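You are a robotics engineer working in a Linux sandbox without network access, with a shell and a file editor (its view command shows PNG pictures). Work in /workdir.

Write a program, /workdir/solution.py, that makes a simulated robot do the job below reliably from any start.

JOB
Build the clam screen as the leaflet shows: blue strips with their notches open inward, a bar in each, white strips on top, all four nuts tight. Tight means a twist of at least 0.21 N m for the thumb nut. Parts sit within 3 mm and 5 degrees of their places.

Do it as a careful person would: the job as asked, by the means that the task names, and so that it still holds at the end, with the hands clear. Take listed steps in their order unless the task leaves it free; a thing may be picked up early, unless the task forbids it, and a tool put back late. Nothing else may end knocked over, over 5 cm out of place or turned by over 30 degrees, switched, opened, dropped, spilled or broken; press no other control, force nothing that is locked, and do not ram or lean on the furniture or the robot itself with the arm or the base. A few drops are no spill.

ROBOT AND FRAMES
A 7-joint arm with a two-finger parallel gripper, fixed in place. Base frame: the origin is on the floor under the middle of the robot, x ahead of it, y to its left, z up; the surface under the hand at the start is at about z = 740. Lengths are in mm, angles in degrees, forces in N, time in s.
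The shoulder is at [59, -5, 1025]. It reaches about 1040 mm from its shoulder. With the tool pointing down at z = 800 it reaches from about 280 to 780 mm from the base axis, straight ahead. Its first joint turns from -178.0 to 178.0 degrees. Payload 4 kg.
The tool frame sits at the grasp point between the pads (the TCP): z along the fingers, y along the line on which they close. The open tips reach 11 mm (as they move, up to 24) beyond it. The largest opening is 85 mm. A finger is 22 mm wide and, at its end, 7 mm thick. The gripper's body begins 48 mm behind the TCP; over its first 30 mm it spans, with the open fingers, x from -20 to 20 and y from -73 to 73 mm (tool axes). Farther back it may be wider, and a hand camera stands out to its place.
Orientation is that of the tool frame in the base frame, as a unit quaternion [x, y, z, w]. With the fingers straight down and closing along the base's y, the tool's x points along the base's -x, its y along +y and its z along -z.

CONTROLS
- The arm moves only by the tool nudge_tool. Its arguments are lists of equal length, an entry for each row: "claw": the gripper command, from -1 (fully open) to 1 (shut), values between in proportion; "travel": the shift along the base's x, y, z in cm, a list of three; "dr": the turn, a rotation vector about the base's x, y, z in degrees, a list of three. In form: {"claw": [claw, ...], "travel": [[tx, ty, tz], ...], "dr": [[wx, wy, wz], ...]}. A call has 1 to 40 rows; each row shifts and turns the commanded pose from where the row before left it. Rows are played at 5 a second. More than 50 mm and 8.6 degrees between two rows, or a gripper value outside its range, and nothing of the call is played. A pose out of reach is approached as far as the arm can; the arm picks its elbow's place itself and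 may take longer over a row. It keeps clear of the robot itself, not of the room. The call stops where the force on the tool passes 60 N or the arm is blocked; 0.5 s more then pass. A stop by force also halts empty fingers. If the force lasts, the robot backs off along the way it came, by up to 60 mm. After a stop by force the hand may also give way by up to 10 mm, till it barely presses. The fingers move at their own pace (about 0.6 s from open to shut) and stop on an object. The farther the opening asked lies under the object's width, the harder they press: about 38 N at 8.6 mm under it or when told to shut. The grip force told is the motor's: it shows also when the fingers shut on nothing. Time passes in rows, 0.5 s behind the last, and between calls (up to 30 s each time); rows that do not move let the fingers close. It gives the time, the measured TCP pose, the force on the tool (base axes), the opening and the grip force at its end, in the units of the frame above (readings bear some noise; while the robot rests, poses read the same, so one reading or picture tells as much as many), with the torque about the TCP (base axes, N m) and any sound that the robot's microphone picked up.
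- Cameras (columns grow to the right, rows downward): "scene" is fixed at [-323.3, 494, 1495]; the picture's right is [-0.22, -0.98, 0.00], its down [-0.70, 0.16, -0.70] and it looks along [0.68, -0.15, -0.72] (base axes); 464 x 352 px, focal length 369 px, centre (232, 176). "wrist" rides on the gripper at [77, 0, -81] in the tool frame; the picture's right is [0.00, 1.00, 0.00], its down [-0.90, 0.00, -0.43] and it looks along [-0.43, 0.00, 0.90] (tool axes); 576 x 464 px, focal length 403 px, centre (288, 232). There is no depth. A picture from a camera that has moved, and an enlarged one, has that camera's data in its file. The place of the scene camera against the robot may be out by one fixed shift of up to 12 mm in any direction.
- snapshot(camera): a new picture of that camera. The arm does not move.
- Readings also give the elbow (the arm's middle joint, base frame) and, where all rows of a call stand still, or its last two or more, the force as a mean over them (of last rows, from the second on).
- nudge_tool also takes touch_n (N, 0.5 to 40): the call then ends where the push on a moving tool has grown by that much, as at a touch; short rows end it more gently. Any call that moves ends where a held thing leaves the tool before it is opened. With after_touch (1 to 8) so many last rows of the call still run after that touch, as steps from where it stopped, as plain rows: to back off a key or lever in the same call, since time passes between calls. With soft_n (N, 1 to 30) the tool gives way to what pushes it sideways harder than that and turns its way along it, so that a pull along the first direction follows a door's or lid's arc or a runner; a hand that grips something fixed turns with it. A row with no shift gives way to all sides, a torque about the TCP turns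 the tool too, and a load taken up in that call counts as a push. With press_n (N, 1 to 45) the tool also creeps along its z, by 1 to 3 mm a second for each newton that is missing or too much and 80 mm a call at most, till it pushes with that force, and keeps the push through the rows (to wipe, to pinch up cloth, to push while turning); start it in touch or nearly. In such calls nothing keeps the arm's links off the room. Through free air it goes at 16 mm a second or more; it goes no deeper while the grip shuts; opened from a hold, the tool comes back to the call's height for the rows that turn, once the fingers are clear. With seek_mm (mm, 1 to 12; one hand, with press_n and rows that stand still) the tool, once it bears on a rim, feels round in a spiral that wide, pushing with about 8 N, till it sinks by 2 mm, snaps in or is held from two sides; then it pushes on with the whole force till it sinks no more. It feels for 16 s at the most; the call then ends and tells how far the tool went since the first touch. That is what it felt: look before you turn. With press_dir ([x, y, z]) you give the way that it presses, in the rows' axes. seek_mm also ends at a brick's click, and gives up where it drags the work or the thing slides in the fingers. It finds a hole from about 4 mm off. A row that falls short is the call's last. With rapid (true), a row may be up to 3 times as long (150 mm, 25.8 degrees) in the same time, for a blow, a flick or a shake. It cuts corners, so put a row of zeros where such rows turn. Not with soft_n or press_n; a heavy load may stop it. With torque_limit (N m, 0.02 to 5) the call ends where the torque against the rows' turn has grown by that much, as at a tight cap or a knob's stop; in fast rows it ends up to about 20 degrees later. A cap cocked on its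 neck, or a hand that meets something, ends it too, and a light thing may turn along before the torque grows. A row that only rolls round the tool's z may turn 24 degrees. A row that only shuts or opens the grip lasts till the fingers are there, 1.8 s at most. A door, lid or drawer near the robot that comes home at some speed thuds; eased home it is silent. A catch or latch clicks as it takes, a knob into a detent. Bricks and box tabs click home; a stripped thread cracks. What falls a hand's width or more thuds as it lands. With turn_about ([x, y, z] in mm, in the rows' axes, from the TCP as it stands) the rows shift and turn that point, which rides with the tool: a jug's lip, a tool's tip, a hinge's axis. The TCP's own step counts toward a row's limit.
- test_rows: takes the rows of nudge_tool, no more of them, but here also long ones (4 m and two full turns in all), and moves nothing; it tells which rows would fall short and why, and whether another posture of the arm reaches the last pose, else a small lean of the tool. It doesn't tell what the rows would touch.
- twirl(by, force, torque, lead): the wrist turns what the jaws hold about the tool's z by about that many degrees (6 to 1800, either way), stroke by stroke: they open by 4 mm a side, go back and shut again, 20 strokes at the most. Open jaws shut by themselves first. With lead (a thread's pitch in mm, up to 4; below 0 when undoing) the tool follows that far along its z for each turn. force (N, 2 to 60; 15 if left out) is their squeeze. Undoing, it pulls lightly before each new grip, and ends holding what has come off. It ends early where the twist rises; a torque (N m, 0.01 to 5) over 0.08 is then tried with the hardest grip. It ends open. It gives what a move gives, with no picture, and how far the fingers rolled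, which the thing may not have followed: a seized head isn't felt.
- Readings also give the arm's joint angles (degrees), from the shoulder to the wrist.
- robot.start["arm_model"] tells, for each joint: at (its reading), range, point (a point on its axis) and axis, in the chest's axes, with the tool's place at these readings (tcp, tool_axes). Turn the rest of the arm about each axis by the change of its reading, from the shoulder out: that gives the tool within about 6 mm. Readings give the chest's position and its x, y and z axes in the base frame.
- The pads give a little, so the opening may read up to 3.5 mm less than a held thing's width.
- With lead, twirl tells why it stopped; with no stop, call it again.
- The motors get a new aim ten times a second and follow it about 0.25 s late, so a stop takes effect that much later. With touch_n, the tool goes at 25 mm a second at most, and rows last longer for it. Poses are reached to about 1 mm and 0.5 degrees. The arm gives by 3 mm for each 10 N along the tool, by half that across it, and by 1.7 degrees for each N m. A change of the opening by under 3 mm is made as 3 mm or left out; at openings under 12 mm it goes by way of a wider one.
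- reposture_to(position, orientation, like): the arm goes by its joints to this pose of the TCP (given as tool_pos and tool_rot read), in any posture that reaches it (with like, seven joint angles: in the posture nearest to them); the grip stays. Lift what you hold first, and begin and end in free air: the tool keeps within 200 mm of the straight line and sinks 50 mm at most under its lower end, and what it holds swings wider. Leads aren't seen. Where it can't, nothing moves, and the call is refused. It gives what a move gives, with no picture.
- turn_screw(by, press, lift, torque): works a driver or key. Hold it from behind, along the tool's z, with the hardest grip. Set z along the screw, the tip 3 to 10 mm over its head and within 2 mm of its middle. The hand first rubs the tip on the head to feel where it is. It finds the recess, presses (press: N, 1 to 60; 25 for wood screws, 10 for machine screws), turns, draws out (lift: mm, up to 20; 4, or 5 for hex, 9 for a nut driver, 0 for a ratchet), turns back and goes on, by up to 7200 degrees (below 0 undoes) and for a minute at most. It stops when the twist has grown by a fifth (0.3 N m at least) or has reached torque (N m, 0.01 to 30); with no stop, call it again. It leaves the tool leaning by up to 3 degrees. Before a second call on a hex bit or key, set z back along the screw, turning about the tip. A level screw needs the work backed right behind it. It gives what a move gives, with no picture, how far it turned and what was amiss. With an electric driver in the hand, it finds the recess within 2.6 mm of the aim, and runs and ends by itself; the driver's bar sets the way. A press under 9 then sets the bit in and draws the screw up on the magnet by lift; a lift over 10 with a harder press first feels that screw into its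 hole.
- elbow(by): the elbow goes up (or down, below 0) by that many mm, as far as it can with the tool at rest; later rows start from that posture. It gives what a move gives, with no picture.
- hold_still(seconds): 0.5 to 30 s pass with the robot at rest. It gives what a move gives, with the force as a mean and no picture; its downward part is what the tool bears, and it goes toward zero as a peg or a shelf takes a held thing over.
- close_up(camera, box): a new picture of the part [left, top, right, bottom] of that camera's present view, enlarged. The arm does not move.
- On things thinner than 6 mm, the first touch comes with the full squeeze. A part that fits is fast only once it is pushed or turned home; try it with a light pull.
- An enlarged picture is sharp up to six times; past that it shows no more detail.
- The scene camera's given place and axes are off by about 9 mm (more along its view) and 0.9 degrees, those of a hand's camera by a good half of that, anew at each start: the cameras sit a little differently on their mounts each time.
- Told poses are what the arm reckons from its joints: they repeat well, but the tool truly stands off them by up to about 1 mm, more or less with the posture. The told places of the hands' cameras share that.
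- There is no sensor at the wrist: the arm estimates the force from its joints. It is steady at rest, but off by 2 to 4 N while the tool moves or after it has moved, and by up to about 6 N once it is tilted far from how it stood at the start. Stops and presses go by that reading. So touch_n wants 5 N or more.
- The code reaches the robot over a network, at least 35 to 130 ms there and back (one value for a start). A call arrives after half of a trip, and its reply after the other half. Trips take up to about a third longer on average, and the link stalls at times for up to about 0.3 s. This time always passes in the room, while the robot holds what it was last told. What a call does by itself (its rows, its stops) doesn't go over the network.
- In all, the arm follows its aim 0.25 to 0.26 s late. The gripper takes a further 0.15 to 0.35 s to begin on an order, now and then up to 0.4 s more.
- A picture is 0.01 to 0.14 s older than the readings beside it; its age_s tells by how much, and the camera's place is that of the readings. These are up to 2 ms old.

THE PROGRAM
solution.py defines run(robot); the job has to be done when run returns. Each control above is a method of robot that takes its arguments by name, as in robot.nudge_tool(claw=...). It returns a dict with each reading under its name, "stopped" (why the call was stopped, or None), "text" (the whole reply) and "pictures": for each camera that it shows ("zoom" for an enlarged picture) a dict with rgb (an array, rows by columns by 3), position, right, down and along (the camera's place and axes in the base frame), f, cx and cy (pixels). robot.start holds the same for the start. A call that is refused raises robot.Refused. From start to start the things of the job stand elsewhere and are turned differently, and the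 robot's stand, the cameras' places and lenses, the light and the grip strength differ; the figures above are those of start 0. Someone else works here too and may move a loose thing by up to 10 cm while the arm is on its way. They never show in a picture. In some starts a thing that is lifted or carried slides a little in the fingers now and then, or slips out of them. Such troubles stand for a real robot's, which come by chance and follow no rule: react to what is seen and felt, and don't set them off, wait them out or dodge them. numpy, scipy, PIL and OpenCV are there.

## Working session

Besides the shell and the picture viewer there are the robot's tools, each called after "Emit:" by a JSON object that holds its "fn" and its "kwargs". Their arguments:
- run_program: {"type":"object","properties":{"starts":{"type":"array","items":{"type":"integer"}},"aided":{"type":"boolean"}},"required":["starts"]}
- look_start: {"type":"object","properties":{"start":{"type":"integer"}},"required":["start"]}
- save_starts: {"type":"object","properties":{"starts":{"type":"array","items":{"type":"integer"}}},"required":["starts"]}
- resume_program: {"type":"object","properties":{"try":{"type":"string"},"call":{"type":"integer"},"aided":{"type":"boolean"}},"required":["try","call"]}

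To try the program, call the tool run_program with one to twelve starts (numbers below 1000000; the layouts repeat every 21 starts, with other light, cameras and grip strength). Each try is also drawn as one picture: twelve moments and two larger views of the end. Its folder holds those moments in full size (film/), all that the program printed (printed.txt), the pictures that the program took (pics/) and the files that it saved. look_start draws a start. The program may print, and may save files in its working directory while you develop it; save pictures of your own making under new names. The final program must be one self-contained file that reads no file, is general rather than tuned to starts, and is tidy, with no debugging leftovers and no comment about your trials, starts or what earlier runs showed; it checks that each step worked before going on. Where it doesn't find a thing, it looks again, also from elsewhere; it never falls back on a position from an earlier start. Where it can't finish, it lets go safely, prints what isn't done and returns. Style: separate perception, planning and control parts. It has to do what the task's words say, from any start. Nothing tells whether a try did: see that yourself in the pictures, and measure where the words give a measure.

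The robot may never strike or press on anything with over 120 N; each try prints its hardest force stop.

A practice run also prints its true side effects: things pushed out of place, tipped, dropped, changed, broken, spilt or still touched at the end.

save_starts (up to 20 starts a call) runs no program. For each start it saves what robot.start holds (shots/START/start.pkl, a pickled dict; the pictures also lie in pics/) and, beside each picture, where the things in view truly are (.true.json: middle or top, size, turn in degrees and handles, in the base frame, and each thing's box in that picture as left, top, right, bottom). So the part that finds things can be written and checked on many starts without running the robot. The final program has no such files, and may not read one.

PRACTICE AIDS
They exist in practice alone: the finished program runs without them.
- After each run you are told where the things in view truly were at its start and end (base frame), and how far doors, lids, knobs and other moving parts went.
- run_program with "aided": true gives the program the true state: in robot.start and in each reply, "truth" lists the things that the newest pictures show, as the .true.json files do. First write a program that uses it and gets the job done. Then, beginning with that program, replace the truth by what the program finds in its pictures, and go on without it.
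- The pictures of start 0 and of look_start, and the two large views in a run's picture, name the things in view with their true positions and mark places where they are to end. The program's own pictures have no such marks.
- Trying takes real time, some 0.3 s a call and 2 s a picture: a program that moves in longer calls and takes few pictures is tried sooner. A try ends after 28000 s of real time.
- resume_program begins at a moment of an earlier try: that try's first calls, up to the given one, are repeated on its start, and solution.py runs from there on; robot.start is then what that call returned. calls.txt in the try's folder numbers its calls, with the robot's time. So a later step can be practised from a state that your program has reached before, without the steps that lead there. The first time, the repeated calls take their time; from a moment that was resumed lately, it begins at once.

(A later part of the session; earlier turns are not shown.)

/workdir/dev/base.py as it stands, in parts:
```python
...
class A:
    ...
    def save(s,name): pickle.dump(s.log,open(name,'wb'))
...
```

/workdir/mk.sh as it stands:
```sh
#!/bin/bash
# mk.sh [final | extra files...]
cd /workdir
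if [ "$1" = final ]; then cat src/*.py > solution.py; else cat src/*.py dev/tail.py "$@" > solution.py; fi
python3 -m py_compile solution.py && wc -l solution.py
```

Emit:
{"fn": "run_program", "kwargs": {"starts": [7000,7001,7002,7003,7004,7005,7006,7007,7008,7018]}}

```text
start 7000: the program ran to its end; ended at 1436 s after 453 calls; force stops 0; side effects: none; picture: runs/053_start7000/film.png
truly, at the start (base frame, mm): screen frame middle [450.0, 149.0, 769.0], turned -87.0 degrees; steel bar middle [521.0, 592.0, 750.0], turned -83.0 degrees; steel bar middle [522.0, 562.0, 750.0], turned -83.0 degrees; steel bar middle [527.0, 532.0, 750.0], turned -83.0 degrees; steel bar middle [534.0, 503.0, 750.0], turned -83.0 degrees; steel bar middle [538.0, 473.0, 750.0], turned -83.0 degrees; steel bar middle [538.0, 443.0, 750.0], turned -83.0 degrees; steel bar middle [539.0, 413.0, 750.0], turned -83.0 degrees; steel bar middle [545.0, 383.0, 750.0], turned -83.0 degrees; notched strip middle [455.0, -75.0, 748.0], turned 1.0 degrees; clamp strip middle [428.0, -175.0, 745.0], turned 1.0 degrees; notched strip middle [452.0, -124.0, 748.0], turned 0.0 degrees; clamp strip middle [559.0, -356.0, 745.0], turned 20.0 degrees; thumb nut middle [390.0, 403.0, 748.0], turned 152.0 degrees; thumb nut middle [336.0, 389.0, 748.0], turned -99.0 degrees; thumb nut middle [300.0, 9.0, 748.0], turned 91.0 degrees
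truly, at the end (base frame, mm): screen frame middle [448.0, 150.0, 769.0], turned -87.0 degrees; steel bar middle [443.0, 258.0, 770.0], turned 93.0 degrees; steel bar middle [445.0, 228.0, 770.0], turned 93.0 degrees; steel bar middle [446.0, 197.0, 770.0], turned 93.0 degrees; steel bar middle [448.0, 166.0, 770.0], turned 93.0 degrees; steel bar middle [449.0, 135.0, 770.0], turned -87.0 degrees; steel bar middle [452.0, 73.0, 770.0], turned -87.0 degrees; steel bar middle [450.0, 104.0, 770.0], turned -87.0 degrees; steel bar middle [453.0, 42.0, 770.0], turned -87.0 degrees; notched strip middle [363.0, 146.0, 768.0], turned 93.0 degrees; clamp strip middle [533.0, 154.0, 780.0], turned 93.0 degrees; notched strip middle [534.0, 154.0, 768.0], turned -87.0 degrees; clamp strip middle [363.0, 146.0, 780.0], turned 93.0 degrees; thumb nut middle [540.0, 11.0, 794.0], turned 78.0 degrees; thumb nut middle [526.0, 297.0, 794.0], turned 22.0 degrees; thumb nut middle [356.0, 288.0, 794.0], turned -145.0 degrees
Trying again with 6 parts to go: no white strip where it should be.

start 7001: the program ran to its end; ended at 1578 s after 501 calls; force stops 0; side effects: none; picture: runs/053_start7001/film.png
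truly, at the start (base frame, mm): screen frame middle [403.0, 526.0, 769.0], turned -54.0 degrees; steel bar middle [-30.0, 767.0, 750.0], turned -60.0 degrees; steel bar middle [-18.0, 740.0, 750.0], turned -60.0 degrees; steel bar middle [-2.0, 714.0, 750.0], turned -60.0 degrees; steel bar middle [16.0, 690.0, 750.0], turned -60.0 degrees; steel bar middle [32.0, 664.0, 750.0], turned -60.0 degrees; steel bar middle [44.0, 637.0, 750.0], turned -60.0 degrees; steel bar middle [56.0, 609.0, 750.0], turned -60.0 degrees; steel bar middle [73.0, 584.0, 750.0], turned -60.0 degrees; notched strip middle [483.0, 295.0, 748.0], turned 47.0 degrees; clamp strip middle [575.0, 194.0, 745.0], turned -120.0 degrees; notched strip middle [510.0, 253.0, 748.0], turned 44.0 degrees; clamp strip middle [761.0, 213.0, 745.0], turned 37.0 degrees; thumb nut middle [366.0, 305.0, 748.0], turned 74.0 degrees; thumb nut middle [285.0, 401.0, 748.0], turned 76.0 degrees; thumb nut middle [210.0, 414.0, 748.0], turned -39.0 degrees
truly, at the end (base frame, mm): screen frame middle [377.0, 511.0, 769.0], turned -32.0 degrees; steel bar middle [286.0, 568.0, 770.0], turned 148.0 degrees; steel bar middle [311.0, 551.0, 770.0], turned 148.0 degrees; steel bar middle [338.0, 534.0, 770.0], turned -32.0 degrees; steel bar middle [363.0, 518.0, 770.0], turned 148.0 degrees; steel bar middle [390.0, 502.0, 770.0], turned -32.0 degrees; steel bar middle [416.0, 485.0, 770.0], turned -32.0 degrees; steel bar middle [442.0, 468.0, 770.0], turned -32.0 degrees; steel bar middle [469.0, 452.0, 770.0], turned -32.0 degrees; notched strip middle [423.0, 583.0, 768.0], turned -32.0 degrees; clamp strip middle [332.0, 439.0, 780.0], turned 148.0 degrees; notched strip middle [332.0, 438.0, 768.0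], turned 148.0 degrees; clamp strip middle [423.0, 583.0, 780.0], turned -32.0 degrees; thumb nut middle [211.0, 516.0, 794.0], turned 73.0 degrees; thumb nut middle [543.0, 506.0, 794.0], turned 115.0 degrees; thumb nut middle [452.0, 363.0, 794.0], turned -101.0 degrees
Trying again with 15 parts to go: the blue strip's edges don't fit.

start 7002: the program ran to its end; ended at 1338 s after 417 calls; force stops 0; side effects: none; picture: runs/053_start7002/film.png
truly, at the start (base frame, mm): screen frame middle [439.0, 386.0, 769.0], turned -130.0 degrees; steel bar middle [113.0, 683.0, 750.0], turned -35.0 degrees; steel bar middle [136.0, 663.0, 750.0], turned -35.0 degrees; steel bar middle [161.0, 648.0, 750.0], turned -35.0 degrees; steel bar middle [188.0, 633.0, 750.0], turned -35.0 degrees; steel bar middle [213.0, 617.0, 750.0], turned -35.0 degrees; steel bar middle [236.0, 598.0, 750.0], turned -35.0 degrees; steel bar middle [260.0, 578.0, 750.0], turned -35.0 degrees; steel bar middle [285.0, 563.0, 750.0], turned -35.0 degrees; notched strip middle [603.0, 284.0, 748.0], turned 54.0 degrees; clamp strip middle [660.0, 115.0, 745.0], turned 48.0 degrees; notched strip middle [632.0, 171.0, 748.0], turned 45.0 degrees; clamp strip middle [765.0, 37.0, 745.0], turned -145.0 degrees; thumb nut middle [148.0, 485.0, 748.0], turned -91.0 degrees; thumb nut middle [496.0, 108.0, 748.0], turned -113.0 degrees; thumb nut middle [184.0, 413.0, 748.0], turned -154.0 degrees
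truly, at the end (base frame, mm): screen frame middle [438.0, 389.0, 769.0], turned -130.0 degrees; steel bar middle [508.0, 472.0, 770.0], turned -130.0 degrees; steel bar middle [487.0, 449.0, 770.0], turned -130.0 degrees; steel bar middle [468.0, 424.0, 770.0], turned -130.0 degrees; steel bar middle [448.0, 401.0, 770.0], turned -130.0 degrees; steel bar middle [429.0, 377.0, 770.0], turned -130.0 degrees; steel bar middle [388.0, 330.0, 770.0], turned -130.0 degrees; steel bar middle [408.0, 354.0, 770.0], turned -130.0 degrees; steel bar middle [369.0, 306.0, 770.0], turned -130.0 degrees; clamp strip middle [372.0, 443.0, 780.0], turned 50.0 degrees; notched strip middle [372.0, 444.0, 768.0], turned 50.0 degrees; clamp strip middle [503.0, 334.0, 780.0], turned 50.0 degrees; thumb nut middle [464.0, 553.0, 794.0], turned -146.0 degrees; thumb nut middle [412.0, 224.0, 794.0], turned -109.0 degrees; thumb nut middle [281.0, 333.0, 794.0], turned 177.0 degrees

start 7003: the program ran to its end; ended at 1630 s after 576 calls; force stops 0; side effects: none; picture: runs/053_start7003/film.png
truly, at the start (base frame, mm): screen frame middle [389.0, 370.0, 769.0], turned -47.0 degrees; steel bar middle [83.0, 682.0, 750.0], turned -23.0 degrees; steel bar middle [109.0, 668.0, 750.0], turned -23.0 degrees; steel bar middle [137.0, 657.0, 750.0], turned -23.0 degrees; steel bar middle [166.0, 648.0, 750.0], turned -23.0 degrees; steel bar middle [194.0, 637.0, 750.0], turned -23.0 degrees; steel bar middle [220.0, 622.0, 750.0], turned -23.0 degrees; steel bar middle [247.0, 608.0, 750.0], turned -23.0 degrees; steel bar middle [275.0, 597.0, 750.0], turned -23.0 degrees; notched strip middle [499.0, 195.0, 748.0], turned 47.0 degrees; clamp strip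 middle [572.0, 97.0, 745.0], turned 38.0 degrees; notched strip middle [509.0, 133.0, 748.0], turned 47.0 degrees; clamp strip middle [725.0, 31.0, 745.0], turned 57.0 degrees; thumb nut middle [212.0, 329.0, 748.0], turned -146.0 degrees; thumb nut middle [151.0, 440.0, 748.0], turned 177.0 degrees; thumb nut middle [349.0, 206.0, 748.0], turned 77.0 degrees
truly, at the end (base frame, mm): screen frame middle [390.0, 369.0, 769.0], turned -46.0 degrees; steel bar middle [314.0, 447.0, 770.0], turned -45.0 degrees; steel bar middle [422.0, 336.0, 770.0], turned -45.0 degrees; steel bar middle [444.0, 314.0, 770.0], turned -45.0 degrees; steel bar middle [335.0, 425.0, 770.0], turned -45.0 degrees; steel bar middle [400.0, 358.0, 770.0], turned -45.0 degrees; steel bar middle [357.0, 403.0, 770.0], turned -45.0 degrees; steel bar middle [379.0, 381.0, 770.0], turned -45.0 degrees; steel bar middle [465.0, 292.0, 770.0], turned -45.0 degrees; notched strip middle [329.0, 309.0, 768.0], turned 134.0 degrees; clamp strip middle [329.0, 310.0, 780.0], turned 134.0 degrees; notched strip middle [451.0, 429.0, 768.0], turned -46.0 degrees; clamp strip middle [451.0, 430.0, 780.0], turned 134.0 degrees; thumb nut middle [429.0, 208.0, 794.0], turned 153.0 degrees; thumb nut middle [229.0, 413.0, 794.0], turned 136.0 degrees; thumb nut middle [550.0, 326.0, 794.0], turned 71.0 degrees
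Trying again with 12 parts to go: the part slipped out of the fingers.
Trying again with 12 parts to go: the bar didn't drop into its notches.
Trying again with 12 parts to go: the bar didn't drop into its notches.
Trying again with 5 parts to go: the part slipped out of the fingers.
Trying again with 1 parts to go: no nut where it should be.

start 7004: the program ran to its end; ended at 1420 s after 441 calls; force stops 0; side effects: none; picture: runs/053_start7004/film.png
truly, at the start (base frame, mm): screen frame middle [412.0, 419.0, 769.0], turned -41.0 degrees; steel bar middle [124.0, 764.0, 750.0], turned -42.0 degrees; steel bar middle [144.0, 742.0, 750.0], turned -42.0 degrees; steel bar middle [167.0, 722.0, 750.0], turned -42.0 degrees; steel bar middle [192.0, 705.0, 750.0], turned -42.0 degrees; steel bar middle [214.0, 685.0, 750.0], turned -42.0 degrees; steel bar middle [234.0, 663.0, 750.0], turned -42.0 degrees; steel bar middle [255.0, 641.0, 750.0], turned -42.0 degrees; steel bar middle [278.0, 622.0, 750.0], turned -42.0 degrees; notched strip middle [574.0, 271.0, 748.0], turned 45.0 degrees; clamp strip middle [662.0, 152.0, 745.0], turned 46.0 degrees; notched strip middle [572.0, 183.0, 748.0], turned 50.0 degrees; clamp strip middle [733.0, 85.0, 745.0], turned 45.0 degrees; thumb nut middle [117.0, 564.0, 748.0], turned 89.0 degrees; thumb nut middle [234.0, 378.0, 748.0], turned 150.0 degrees; thumb nut middle [366.0, 227.0, 748.0], turned -167.0 degrees
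truly, at the end (base frame, mm): screen frame middle [413.0, 419.0, 769.0], turned -42.0 degrees; steel bar middle [332.0, 491.0, 770.0], turned 138.0 degrees; steel bar middle [354.0, 471.0, 770.0], turned 138.0 degrees; steel bar middle [378.0, 450.0, 770.0], turned -42.0 degrees; steel bar middle [401.0, 429.0, 770.0], turned -42.0 degrees; steel bar middle [424.0, 409.0, 770.0], turned -42.0 degrees; steel bar middle [447.0, 388.0, 770.0], turned -42.0 degrees; steel bar middle [471.0, 368.0, 770.0], turned -42.0 degrees; steel bar middle [494.0, 347.0, 770.0], turned -42.0 degrees; notched strip middle [356.0, 355.0, 768.0], turned 138.0 degrees; clamp strip middle [356.0, 355.0, 780.0], turned 138.0 degrees; notched strip middle [470.0, 483.0, 768.0], turned -42.0 degrees; clamp strip middle [469.0, 482.0, 780.0], turned -42.0 degrees; thumb nut middle [576.0, 388.0, 794.0], turned 11.0 degrees; thumb nut middle [250.0, 450.0, 794.0], turned 155.0 degrees; thumb nut middle [464.0, 261.0, 794.0], turned -38.0 degrees
Trying again with 16 parts to go: no blue strip where it should be.

start 7005: the program ran to its end; ended at 1476 s after 459 calls; force stops 0; side effects: none; picture: runs/053_start7005/film.png
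truly, at the start (base frame, mm): screen frame middle [426.0, 282.0, 769.0], turned -40.0 degrees; steel bar middle [147.0, 625.0, 750.0], turned -77.0 degrees; steel bar middle [151.0, 595.0, 750.0], turned -77.0 degrees; steel bar middle [159.0, 566.0, 750.0], turned -77.0 degrees; steel bar middle [169.0, 538.0, 750.0], turned -77.0 degrees; steel bar middle [177.0, 509.0, 750.0], turned -77.0 degrees; steel bar middle [181.0, 479.0, 750.0], turned -77.0 degrees; steel bar middle [186.0, 449.0, 750.0], turned -77.0 degrees; steel bar middle [194.0, 421.0, 750.0], turned -77.0 degrees; notched strip middle [657.0, 171.0, 748.0], turned 46.0 degrees; clamp strip middle [684.0, 73.0, 745.0], turned -126.0 degrees; notched strip middle [778.0, -79.0, 748.0], turned 51.0 degrees; clamp strip middle [713.0, 9.0, 745.0], turned 46.0 degrees; thumb nut middle [515.0, 39.0, 748.0], turned 166.0 degrees; thumb nut middle [353.0, 83.0, 748.0], turned -32.0 degrees; leaflet middle [624.0, 549.0, 873.0], turned -43.0 degrees
truly, at the end (base frame, mm): screen frame middle [418.0, 280.0, 769.0], turned -39.0 degrees; steel bar middle [502.0, 211.0, 770.0], turned -39.0 degrees; steel bar middle [334.0, 349.0, 770.0], turned -39.0 degrees; steel bar middle [359.0, 329.0, 770.0], turned -39.0 degrees; steel bar middle [383.0, 310.0, 770.0], turned -39.0 degrees; steel bar middle [407.0, 290.0, 770.0], turned -39.0 degrees; steel bar middle [431.0, 271.0, 770.0], turned -39.0 degrees; steel bar middle [455.0, 252.0, 770.0], turned -39.0 degrees; steel bar middle [479.0, 231.0, 770.0], turned -39.0 degrees; notched strip middle [364.0, 214.0, 768.0], turned 141.0 degrees; clamp strip middle [364.0, 214.0, 780.0], turned 141.0 degrees; notched strip middle [472.0, 346.0, 768.0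], turned -39.0 degrees; clamp strip middle [472.0, 346.0, 780.0], turned 141.0 degrees; thumb nut middle [583.0, 256.0, 794.0], turned -53.0 degrees; thumb nut middle [254.0, 303.0, 794.0], turned -178.0 degrees; thumb nut middle [360.0, 436.0, 794.0], turned 128.0 degrees
Trying again with 8 parts to go: the part slipped out of the fingers.

start 7006: the program ran to its end; ended at 1368 s after 436 calls; force stops 0; side effects: none; picture: runs/053_start7006/film.png
truly, at the start (base frame, mm): screen frame middle [523.0, 55.0, 769.0], turned -90.0 degrees; steel bar middle [522.0, 502.0, 750.0], turned -79.0 degrees; steel bar middle [525.0, 472.0, 750.0], turned -79.0 degrees; steel bar middle [532.0, 443.0, 750.0], turned -79.0 degrees; steel bar middle [541.0, 414.0, 750.0], turned -79.0 degrees; steel bar middle [547.0, 385.0, 750.0], turned -79.0 degrees; steel bar middle [550.0, 355.0, 750.0], turned -79.0 degrees; steel bar middle [553.0, 325.0, 750.0], turned -79.0 degrees; steel bar middle [561.0, 296.0, 750.0], turned -79.0 degrees; notched strip middle [419.0, -175.0, 748.0], turned 12.0 degrees; clamp strip middle [434.0, -297.0, 745.0], turned 1.0 degrees; notched strip middle [472.0, -380.0, 748.0], turned -168.0 degrees; clamp strip middle [533.0, -473.0, 745.0], turned -177.0 degrees; thumb nut middle [325.0, 192.0, 748.0], turned -56.0 degrees; thumb nut middle [389.0, 183.0, 748.0], turned 68.0 degrees; thumb nut middle [305.0, 368.0, 748.0], turned -50.0 degrees
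truly, at the end (base frame, mm): screen frame middle [523.0, 57.0, 769.0], turned -90.0 degrees; steel bar middle [521.0, 166.0, 770.0], turned -90.0 degrees; steel bar middle [522.0, 135.0, 770.0], turned -90.0 degrees; steel bar middle [522.0, 73.0, 770.0], turned -89.0 degrees; steel bar middle [522.0, 104.0, 770.0], turned -90.0 degrees; steel bar middle [523.0, 11.0, 770.0], turned -89.0 degrees; steel bar middle [522.0, 42.0, 770.0], turned -89.0 degrees; steel bar middle [523.0, -20.0, 770.0], turned -89.0 degrees; steel bar middle [523.0, -51.0, 770.0], turned -89.0 degrees; notched strip middle [437.0, 57.0, 768.0], turned 90.0 degrees; clamp strip middle [437.0, 56.0, 780.0], turned 90.0 degrees; notched strip middle [608.0, 58.0, 768.0], turned -90.0 degrees; clamp strip middle [608.0, 58.0, 780.0], turned 90.0 degrees; thumb nut middle [439.0, -87.0, 794.0], turned -102.0 degrees; thumb nut middle [609.0, -85.0, 794.0], turned 15.0 degrees; thumb nut middle [436.0, 199.0, 794.0], turned -95.0 degrees

start 7007: the program ran to its end; ended at 1430 s after 440 calls; force stops 0; side effects: none; picture: runs/053_start7007/film.png
truly, at the start (base frame, mm): screen frame middle [298.0, 434.0, 769.0], turned -45.0 degrees; steel bar middle [7.0, 731.0, 750.0], turned -36.0 degrees; steel bar middle [29.0, 711.0, 750.0], turned -36.0 degrees; steel bar middle [54.0, 694.0, 750.0], turned -36.0 degrees; steel bar middle [80.0, 679.0, 750.0], turned -36.0 degrees; steel bar middle [105.0, 662.0, 750.0], turned -36.0 degrees; steel bar middle [127.0, 642.0, 750.0], turned -36.0 degrees; steel bar middle [150.0, 622.0, 750.0], turned -36.0 degrees; steel bar middle [175.0, 606.0, 750.0], turned -36.0 degrees; notched strip middle [476.0, 256.0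, 748.0], turned 51.0 degrees; clamp strip middle [587.0, 185.0, 745.0], turned 42.0 degrees; notched strip middle [515.0, 183.0, 748.0], turned 45.0 degrees; clamp strip middle [763.0, 141.0, 745.0], turned -113.0 degrees; thumb nut middle [-7.0, 570.0, 748.0], turned 137.0 degrees; thumb nut middle [86.0, 441.0, 748.0], turned -61.0 degrees; thumb nut middle [219.0, 312.0, 748.0], turned -162.0 degrees
truly, at the end (base frame, mm): screen frame middle [299.0, 435.0, 769.0], turned -44.0 degrees; steel bar middle [243.0, 488.0, 770.0], turned 136.0 degrees; steel bar middle [221.0, 510.0, 770.0], turned 136.0 degrees; steel bar middle [265.0, 467.0, 770.0], turned -43.0 degrees; steel bar middle [287.0, 446.0, 770.0], turned -43.0 degrees; steel bar middle [332.0, 403.0, 770.0], turned -43.0 degrees; steel bar middle [309.0, 424.0, 770.0], turned -43.0 degrees; steel bar middle [354.0, 381.0, 770.0], turned -43.0 degrees; steel bar middle [377.0, 359.0, 770.0], turned -43.0 degrees; notched strip middle [358.0, 497.0, 768.0], turned -44.0 degrees; clamp strip middle [240.0, 374.0, 780.0], turned 136.0 degrees; notched strip middle [240.0, 373.0, 768.0], turned 136.0 degrees; clamp strip middle [357.0, 497.0, 780.0], turned 136.0 degrees; thumb nut middle [461.0, 397.0, 794.0], turned 55.0 degrees; thumb nut middle [137.0, 473.0, 794.0], turned -109.0 degrees; thumb nut middle [343.0, 274.0, 794.0], turned 161.0 degrees
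Trying again with 10 parts to go: the bar's edges don't fit.

start 7008: the program ran to its end; ended at 1377 s after 427 calls; force stops 0; side effects: none; picture: runs/053_start7008/film.png
truly, at the start (base frame, mm): screen frame middle [452.0, 359.0, 769.0], turned -46.0 degrees; steel bar middle [235.0, 764.0, 750.0], turned -50.0 degrees; steel bar middle [252.0, 739.0, 750.0], turned -50.0 degrees; steel bar middle [272.0, 716.0, 750.0], turned -50.0 degrees; steel bar middle [294.0, 696.0, 750.0], turned -50.0 degrees; steel bar middle [313.0, 673.0, 750.0], turned -50.0 degrees; steel bar middle [330.0, 648.0, 750.0], turned -50.0 degrees; steel bar middle [347.0, 623.0, 750.0], turned -50.0 degrees; steel bar middle [368.0, 601.0, 750.0], turned -50.0 degrees; notched strip middle [614.0, 212.0, 748.0], turned 43.0 degrees; clamp strip middle [641.0, 99.0, 745.0], turned 47.0 degrees; notched strip middle [624.0, 154.0, 748.0], turned 43.0 degrees; clamp strip middle [751.0, 44.0, 745.0], turned -157.0 degrees; thumb nut middle [284.0, 330.0, 748.0], turned 95.0 degrees; thumb nut middle [242.0, 458.0, 748.0], turned 173.0 degrees; thumb nut middle [219.0, 355.0, 748.0], turned -56.0 degrees
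truly, at the end (base frame, mm): screen frame middle [453.0, 359.0, 769.0], turned -45.0 degrees; steel bar middle [376.0, 436.0, 770.0], turned 135.0 degrees; steel bar middle [420.0, 392.0, 770.0], turned 135.0 degrees; steel bar middle [399.0, 415.0, 770.0], turned -45.0 degrees; steel bar middle [442.0, 370.0, 770.0], turned 135.0 degrees; steel bar middle [464.0, 348.0, 770.0], turned -45.0 degrees; steel bar middle [486.0, 326.0, 770.0], turned -45.0 degrees; steel bar middle [507.0, 304.0, 770.0], turned -45.0 degrees; steel bar middle [529.0, 282.0, 770.0], turned -45.0 degrees; notched strip middle [393.0, 299.0, 768.0], turned 135.0 degrees; clamp strip middle [392.0, 299.0, 780.0], turned -45.0 degrees; notched strip middle [514.0, 420.0, 768.0], turned -45.0 degrees; thumb nut middle [614.0, 318.0, 794.0], turned 23.0 degrees; thumb nut middle [292.0, 401.0, 794.0], turned 140.0 degrees; thumb nut middle [493.0, 198.0, 794.0], turned -116.0 degrees; thumb nut middle [412.0, 521.0, 794.0], turned 137.0 degrees

start 7018: the program ran to its end; ended at 1609 s after 525 calls; force stops 0; side effects: none; picture: runs/053_start7018/film.png
truly, at the start (base frame, mm): screen frame middle [452.0, 437.0, 769.0], turned -45.0 degrees; steel bar middle [199.0, 780.0, 750.0], turned -62.0 degrees; steel bar middle [210.0, 752.0, 750.0], turned -62.0 degrees; steel bar middle [226.0, 727.0, 750.0], turned -62.0 degrees; steel bar middle [243.0, 702.0, 750.0], turned -62.0 degrees; steel bar middle [258.0, 676.0, 750.0], turned -62.0 degrees; steel bar middle [270.0, 648.0, 750.0], turned -62.0 degrees; steel bar middle [281.0, 620.0, 750.0], turned -62.0 degrees; steel bar middle [297.0, 595.0, 750.0], turned -62.0 degrees; notched strip middle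 [639.0, 258.0, 748.0], turned 49.0 degrees; clamp strip middle [701.0, 172.0, 745.0], turned 46.0 degrees; notched strip middle [662.0, 194.0, 748.0], turned 44.0 degrees; clamp strip middle [763.0, 101.0, 745.0], turned 52.0 degrees; thumb nut middle [290.0, 353.0, 748.0], turned -142.0 degrees; thumb nut middle [205.0, 468.0, 748.0], turned 107.0 degrees; thumb nut middle [435.0, 202.0, 748.0], turned 89.0 degrees
truly, at the end (base frame, mm): screen frame middle [451.0, 437.0, 769.0], turned -45.0 degrees; steel bar middle [375.0, 515.0, 770.0], turned 135.0 degrees; steel bar middle [396.0, 492.0, 770.0], turned -45.0 degrees; steel bar middle [417.0, 470.0, 770.0], turned 135.0 degrees; steel bar middle [440.0, 448.0, 770.0], turned 135.0 degrees; steel bar middle [462.0, 427.0, 770.0], turned -45.0 degrees; steel bar middle [483.0, 404.0, 770.0], turned 135.0 degrees; steel bar middle [527.0, 361.0, 770.0], turned -45.0 degrees; steel bar middle [505.0, 382.0, 770.0], turned -45.0 degrees; notched strip middle [390.0, 377.0, 768.0], turned 135.0 degrees; clamp strip middle [512.0, 497.0, 780.0], turned 135.0 degrees; notched strip middle [512.0, 498.0, 768.0], turned -45.0 degrees; clamp strip middle [390.0, 377.0, 780.0], turned -45.0 degrees; thumb nut middle [290.0, 479.0, 794.0], turned -147.0 degrees; thumb nut middle [410.0, 599.0, 794.0], turned 99.0 degrees; thumb nut middle [491.0, 276.0, 794.0], turned 82.0 degrees
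Trying again with 8 parts to go: the bar didn't drop into its notches.
Trying again with 8 parts to go: the bar didn't drop into its notches.
Trying again with 7 parts to go: the bar didn't drop into its notches.
Trying again with 7 parts to go: the bar didn't drop into its notches.
```

```bash
cd /workdir; ls runs/053_start7018/film; python3 -c "
from PIL import Image
import glob
for f in sorted(glob.glob('runs/053_start7018/film/*'))[-3:]+['runs/053_start7018/film.png']: print(f, Image.open(f).size)"
```

```text
00_0s.png
01_33s.png
02_102s.png
03_151s.png
04_219s.png
05_305s.png
06_467s.png
07_645s.png
08_931s.png
09_1135s.png
10_1351s.png
11_1609s.png
runs/053_start7018/film/09_1135s.png (640, 400)
runs/053_start7018/film/10_1351s.png (640, 400)
runs/053_start7018/film/11_1609s.png (640, 400)
runs/053_start7018/film.png (1280, 1000)
```

View /workdir/runs/053_start7018/film.png

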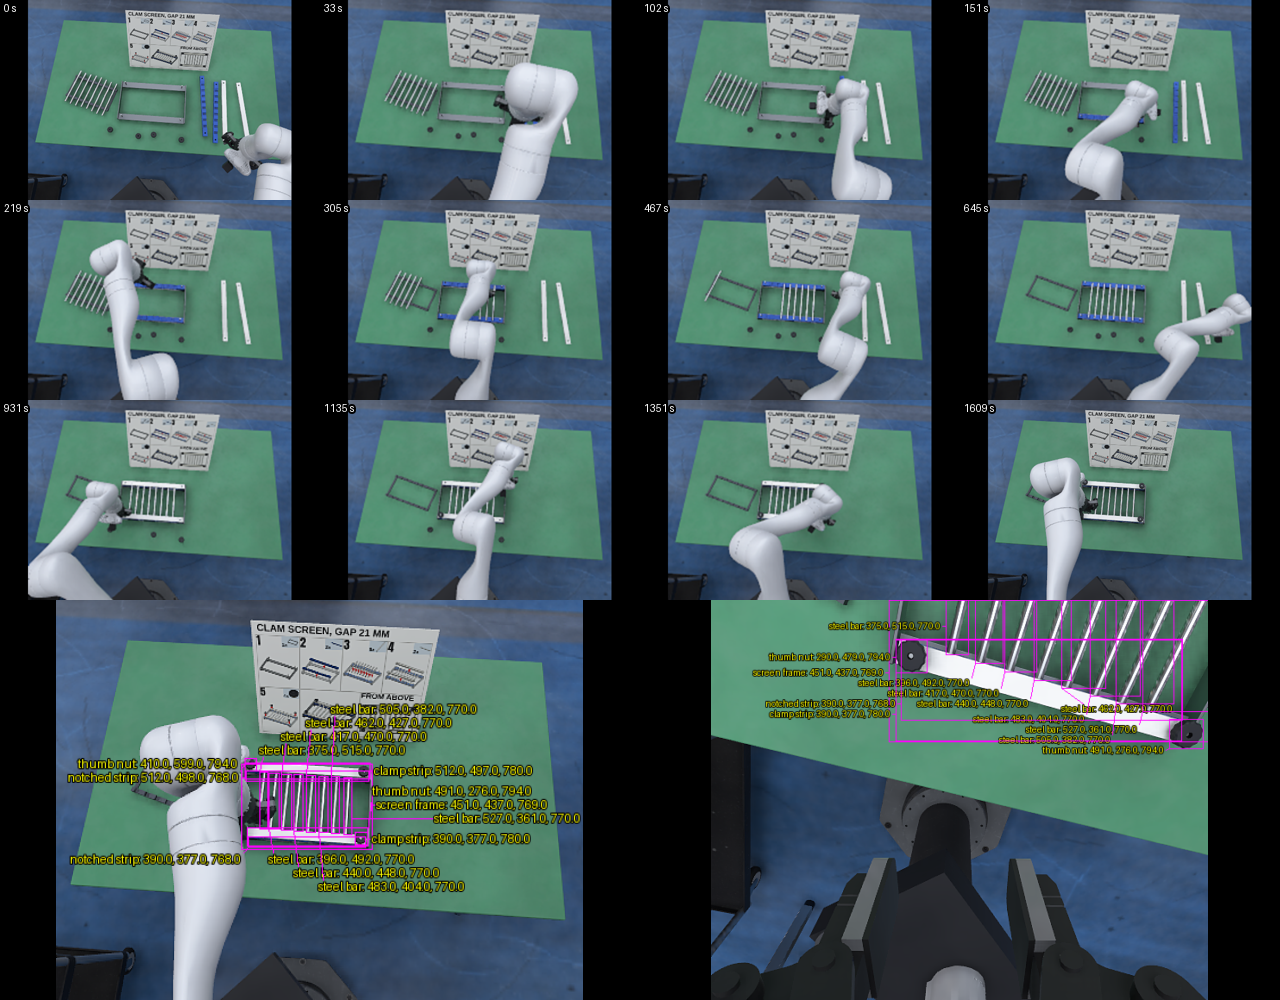

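```bash
cd /workdir; awk '$2>380 && $2<600' runs/053_start7018/calls.txt | grep -v test_rows | awk '{printf "%s:%s:%s ",$1,$2,substr($4,1,2)}'; echo; ls runs/053_start7018/pics | grep wrist.png | tr '\n' ' ' | sed 's/_wrist.png//g'; cat runs/053_start7018/pics/005_wrist.json; cat > dev/ends.py <<'EOF'
import sys,glob
from PIL import Image,ImageDraw
ds=sorted(glob.glob('/workdir/runs/'+sys.argv[1]+'*')); W,H=480,330
S=Image.new('RGB',(W*4,H*((len(ds)+3)//4)))
for k,d in enumerate(ds):
    im=Image.open(sorted(glob.glob(d+'/film/*'))[-1]).crop((140,70,500,318)).resize((W,H),Image.LANCZOS); ImageDraw.Draw(im).text((4,4),d[-4:],fill='yellow'); S.paste(im,(k%4*W,k//4*H))
S.save('/tmp/ends.png')
EOF
python3 dev/ends.py 053
```

```text
217:385.6:nu 218:385.7:sn 219:387.5:nu 220:388.9:nu 221:390.5:nu 223:396.9:nu 224:397.0:sn 225:398.7:nu 226:400.3:nu 227:401.9:nu 228:403.8:nu 229:405.8:nu 231:409.9:nu 232:410.0:sn 234:413.3:nu 235:413.4:sn 237:417.2:nu 238:417.3:sn 239:419.1:nu 240:420.3:nu 241:421.9:nu 243:425.3:nu 244:425.4:sn 245:427.1:nu 246:428.7:nu 247:430.4:nu 248:432.0:nu 249:433.6:nu 250:435.6:nu 251:439.7:nu 253:442.7:nu 254:442.8:sn 256:445.8:nu 257:445.9:sn 258:447.6:nu 259:449.2:nu 260:450.8:nu 261:452.4:nu 262:454.1:nu 263:456.1:nu 264:460.1:nu 266:463.1:nu 267:463.3:sn 269:467.2:nu 270:470.2:nu 271:471.4:nu 273:475.6:nu 274:475.7:sn 276:487.1:nu 277:487.4:sn 279:496.1:nu 280:496.2:sn 282:501.4:nu 283:501.6:sn 285:505.4:nu 286:505.5:sn 287:507.2:nu 288:508.7:nu 289:510.3:nu 291:513.7:nu 292:513.8:sn 293:515.5:nu 294:517.3:nu 295:519.0:nu 297:522.5:nu 298:522.7:sn 300:525.9:nu 301:526.1:sn 303:534.5:nu 304:534.6:sn 305:536.3:nu 306:537.5:nu 307:539.2:nu 309:545.4:nu 310:545.5:sn 311:547.1:nu 312:548.8:nu 313:550.4:nu 314:552.0:nu 315:554.0:nu 316:558.1:nu 318:561.0:nu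 319:561.2:sn 321:564.0:nu 322:564.2:sn 323:565.8:nu 324:567.9:nu 325:572.0:nu 327:575.2:nu 328:575.3:sn 330:578.9:nu 331:581.8:nu 332:582.8:nu 334:587.0:nu 335:589.3:re 336:589.5:sn 338:598.7:nu 339:598.9:sn 
000 005 010 013 017 020 025 028 032 036 041 044 048 052 055 059 063 066 071 074 082 085 087 095 107 111 118 121 123 127 135 139 142 149 156 159 162 169 180 183 187 193 204 207 211 217 227 230 233 240 246 250 253 260 268 271 274 281 292 295 305 313 316 320 323 326 332 339 342 345 351 361 364 370 379 382 385 388 392 398 406 409 412 420 425 427 435 445 449 455 458 460 467 477 480 486 492 502 505 512 518 528 531 538 548 558 561 567 573 {"position": [-0.5, 575.5, 1400.3], "right": [0.9944, 0.106, 0.0014], "down": [0.105, -0.9836, -0.1466], "along": [-0.0141, 0.1459, -0.9892], "f": 402.7, "cx": 288.0, "cy": 232.0, "age_s": 0.042}
```

View /tmp/ends.png

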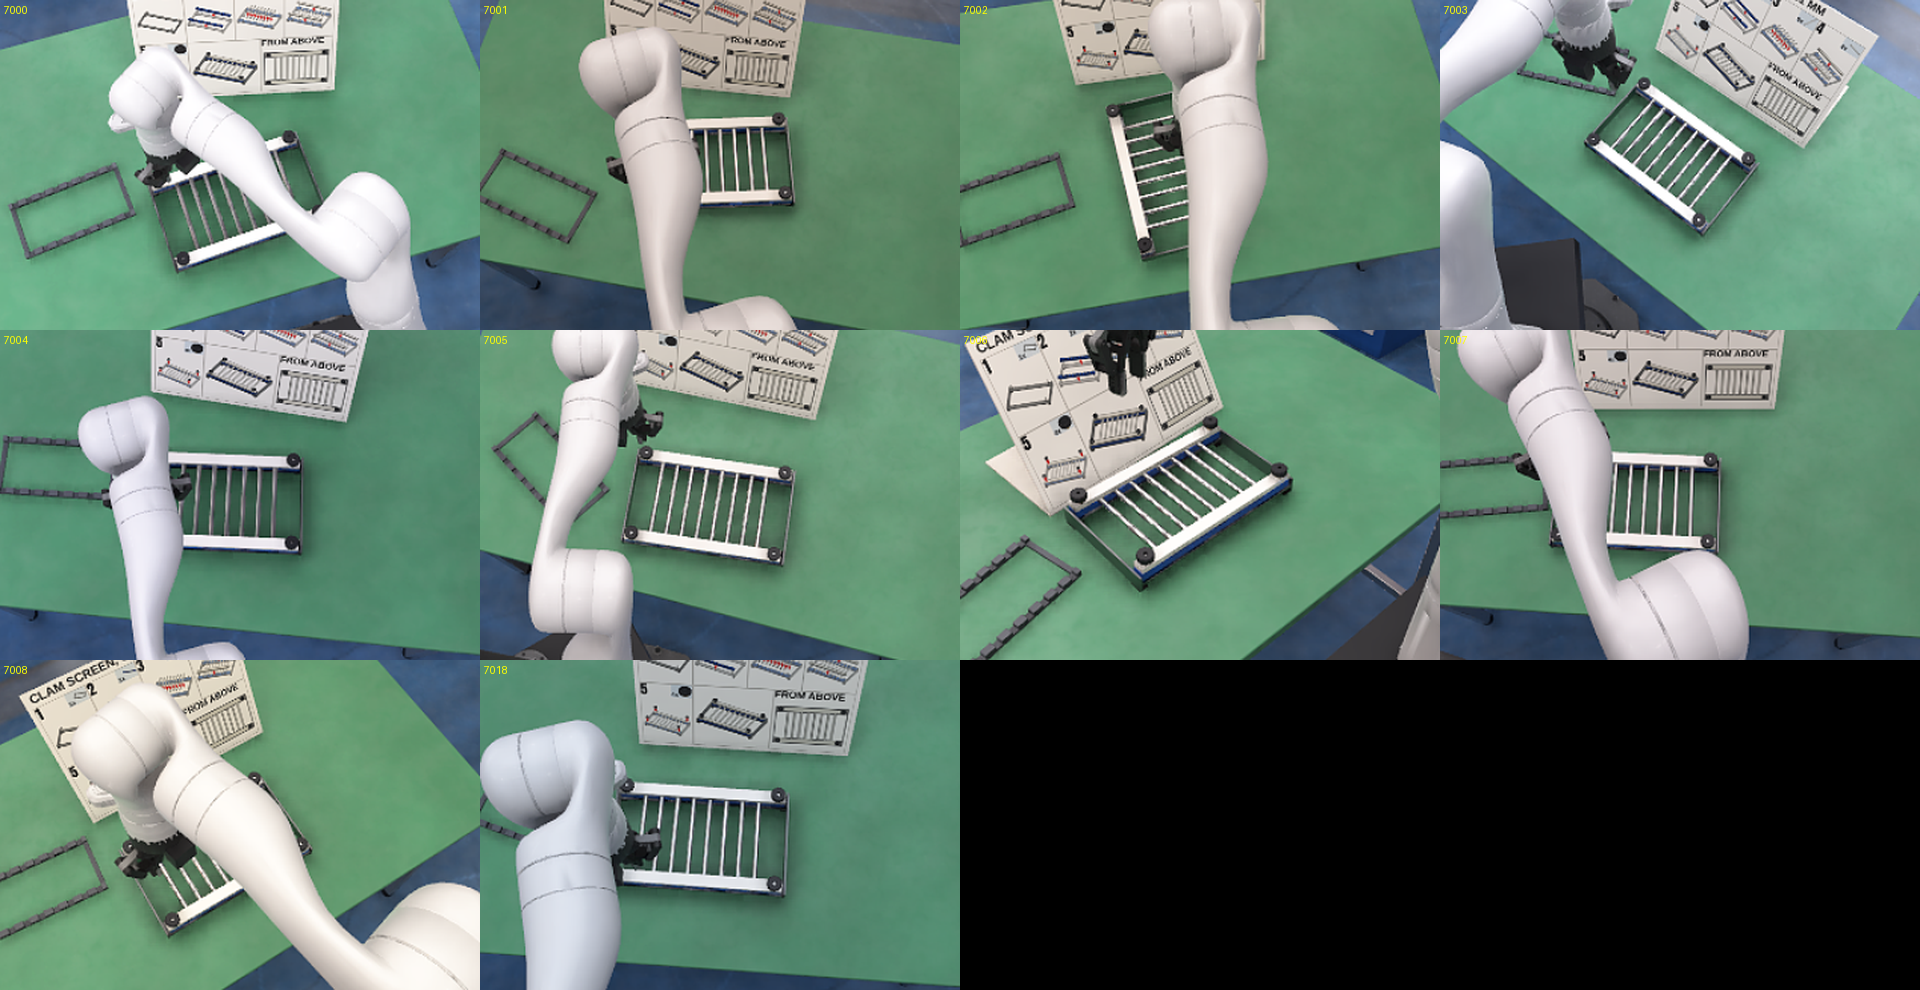

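```bash
cd /workdir; cp solution.py dev/keep/final_053.py; ./mk.sh
```

```text
2374 solution.py
```

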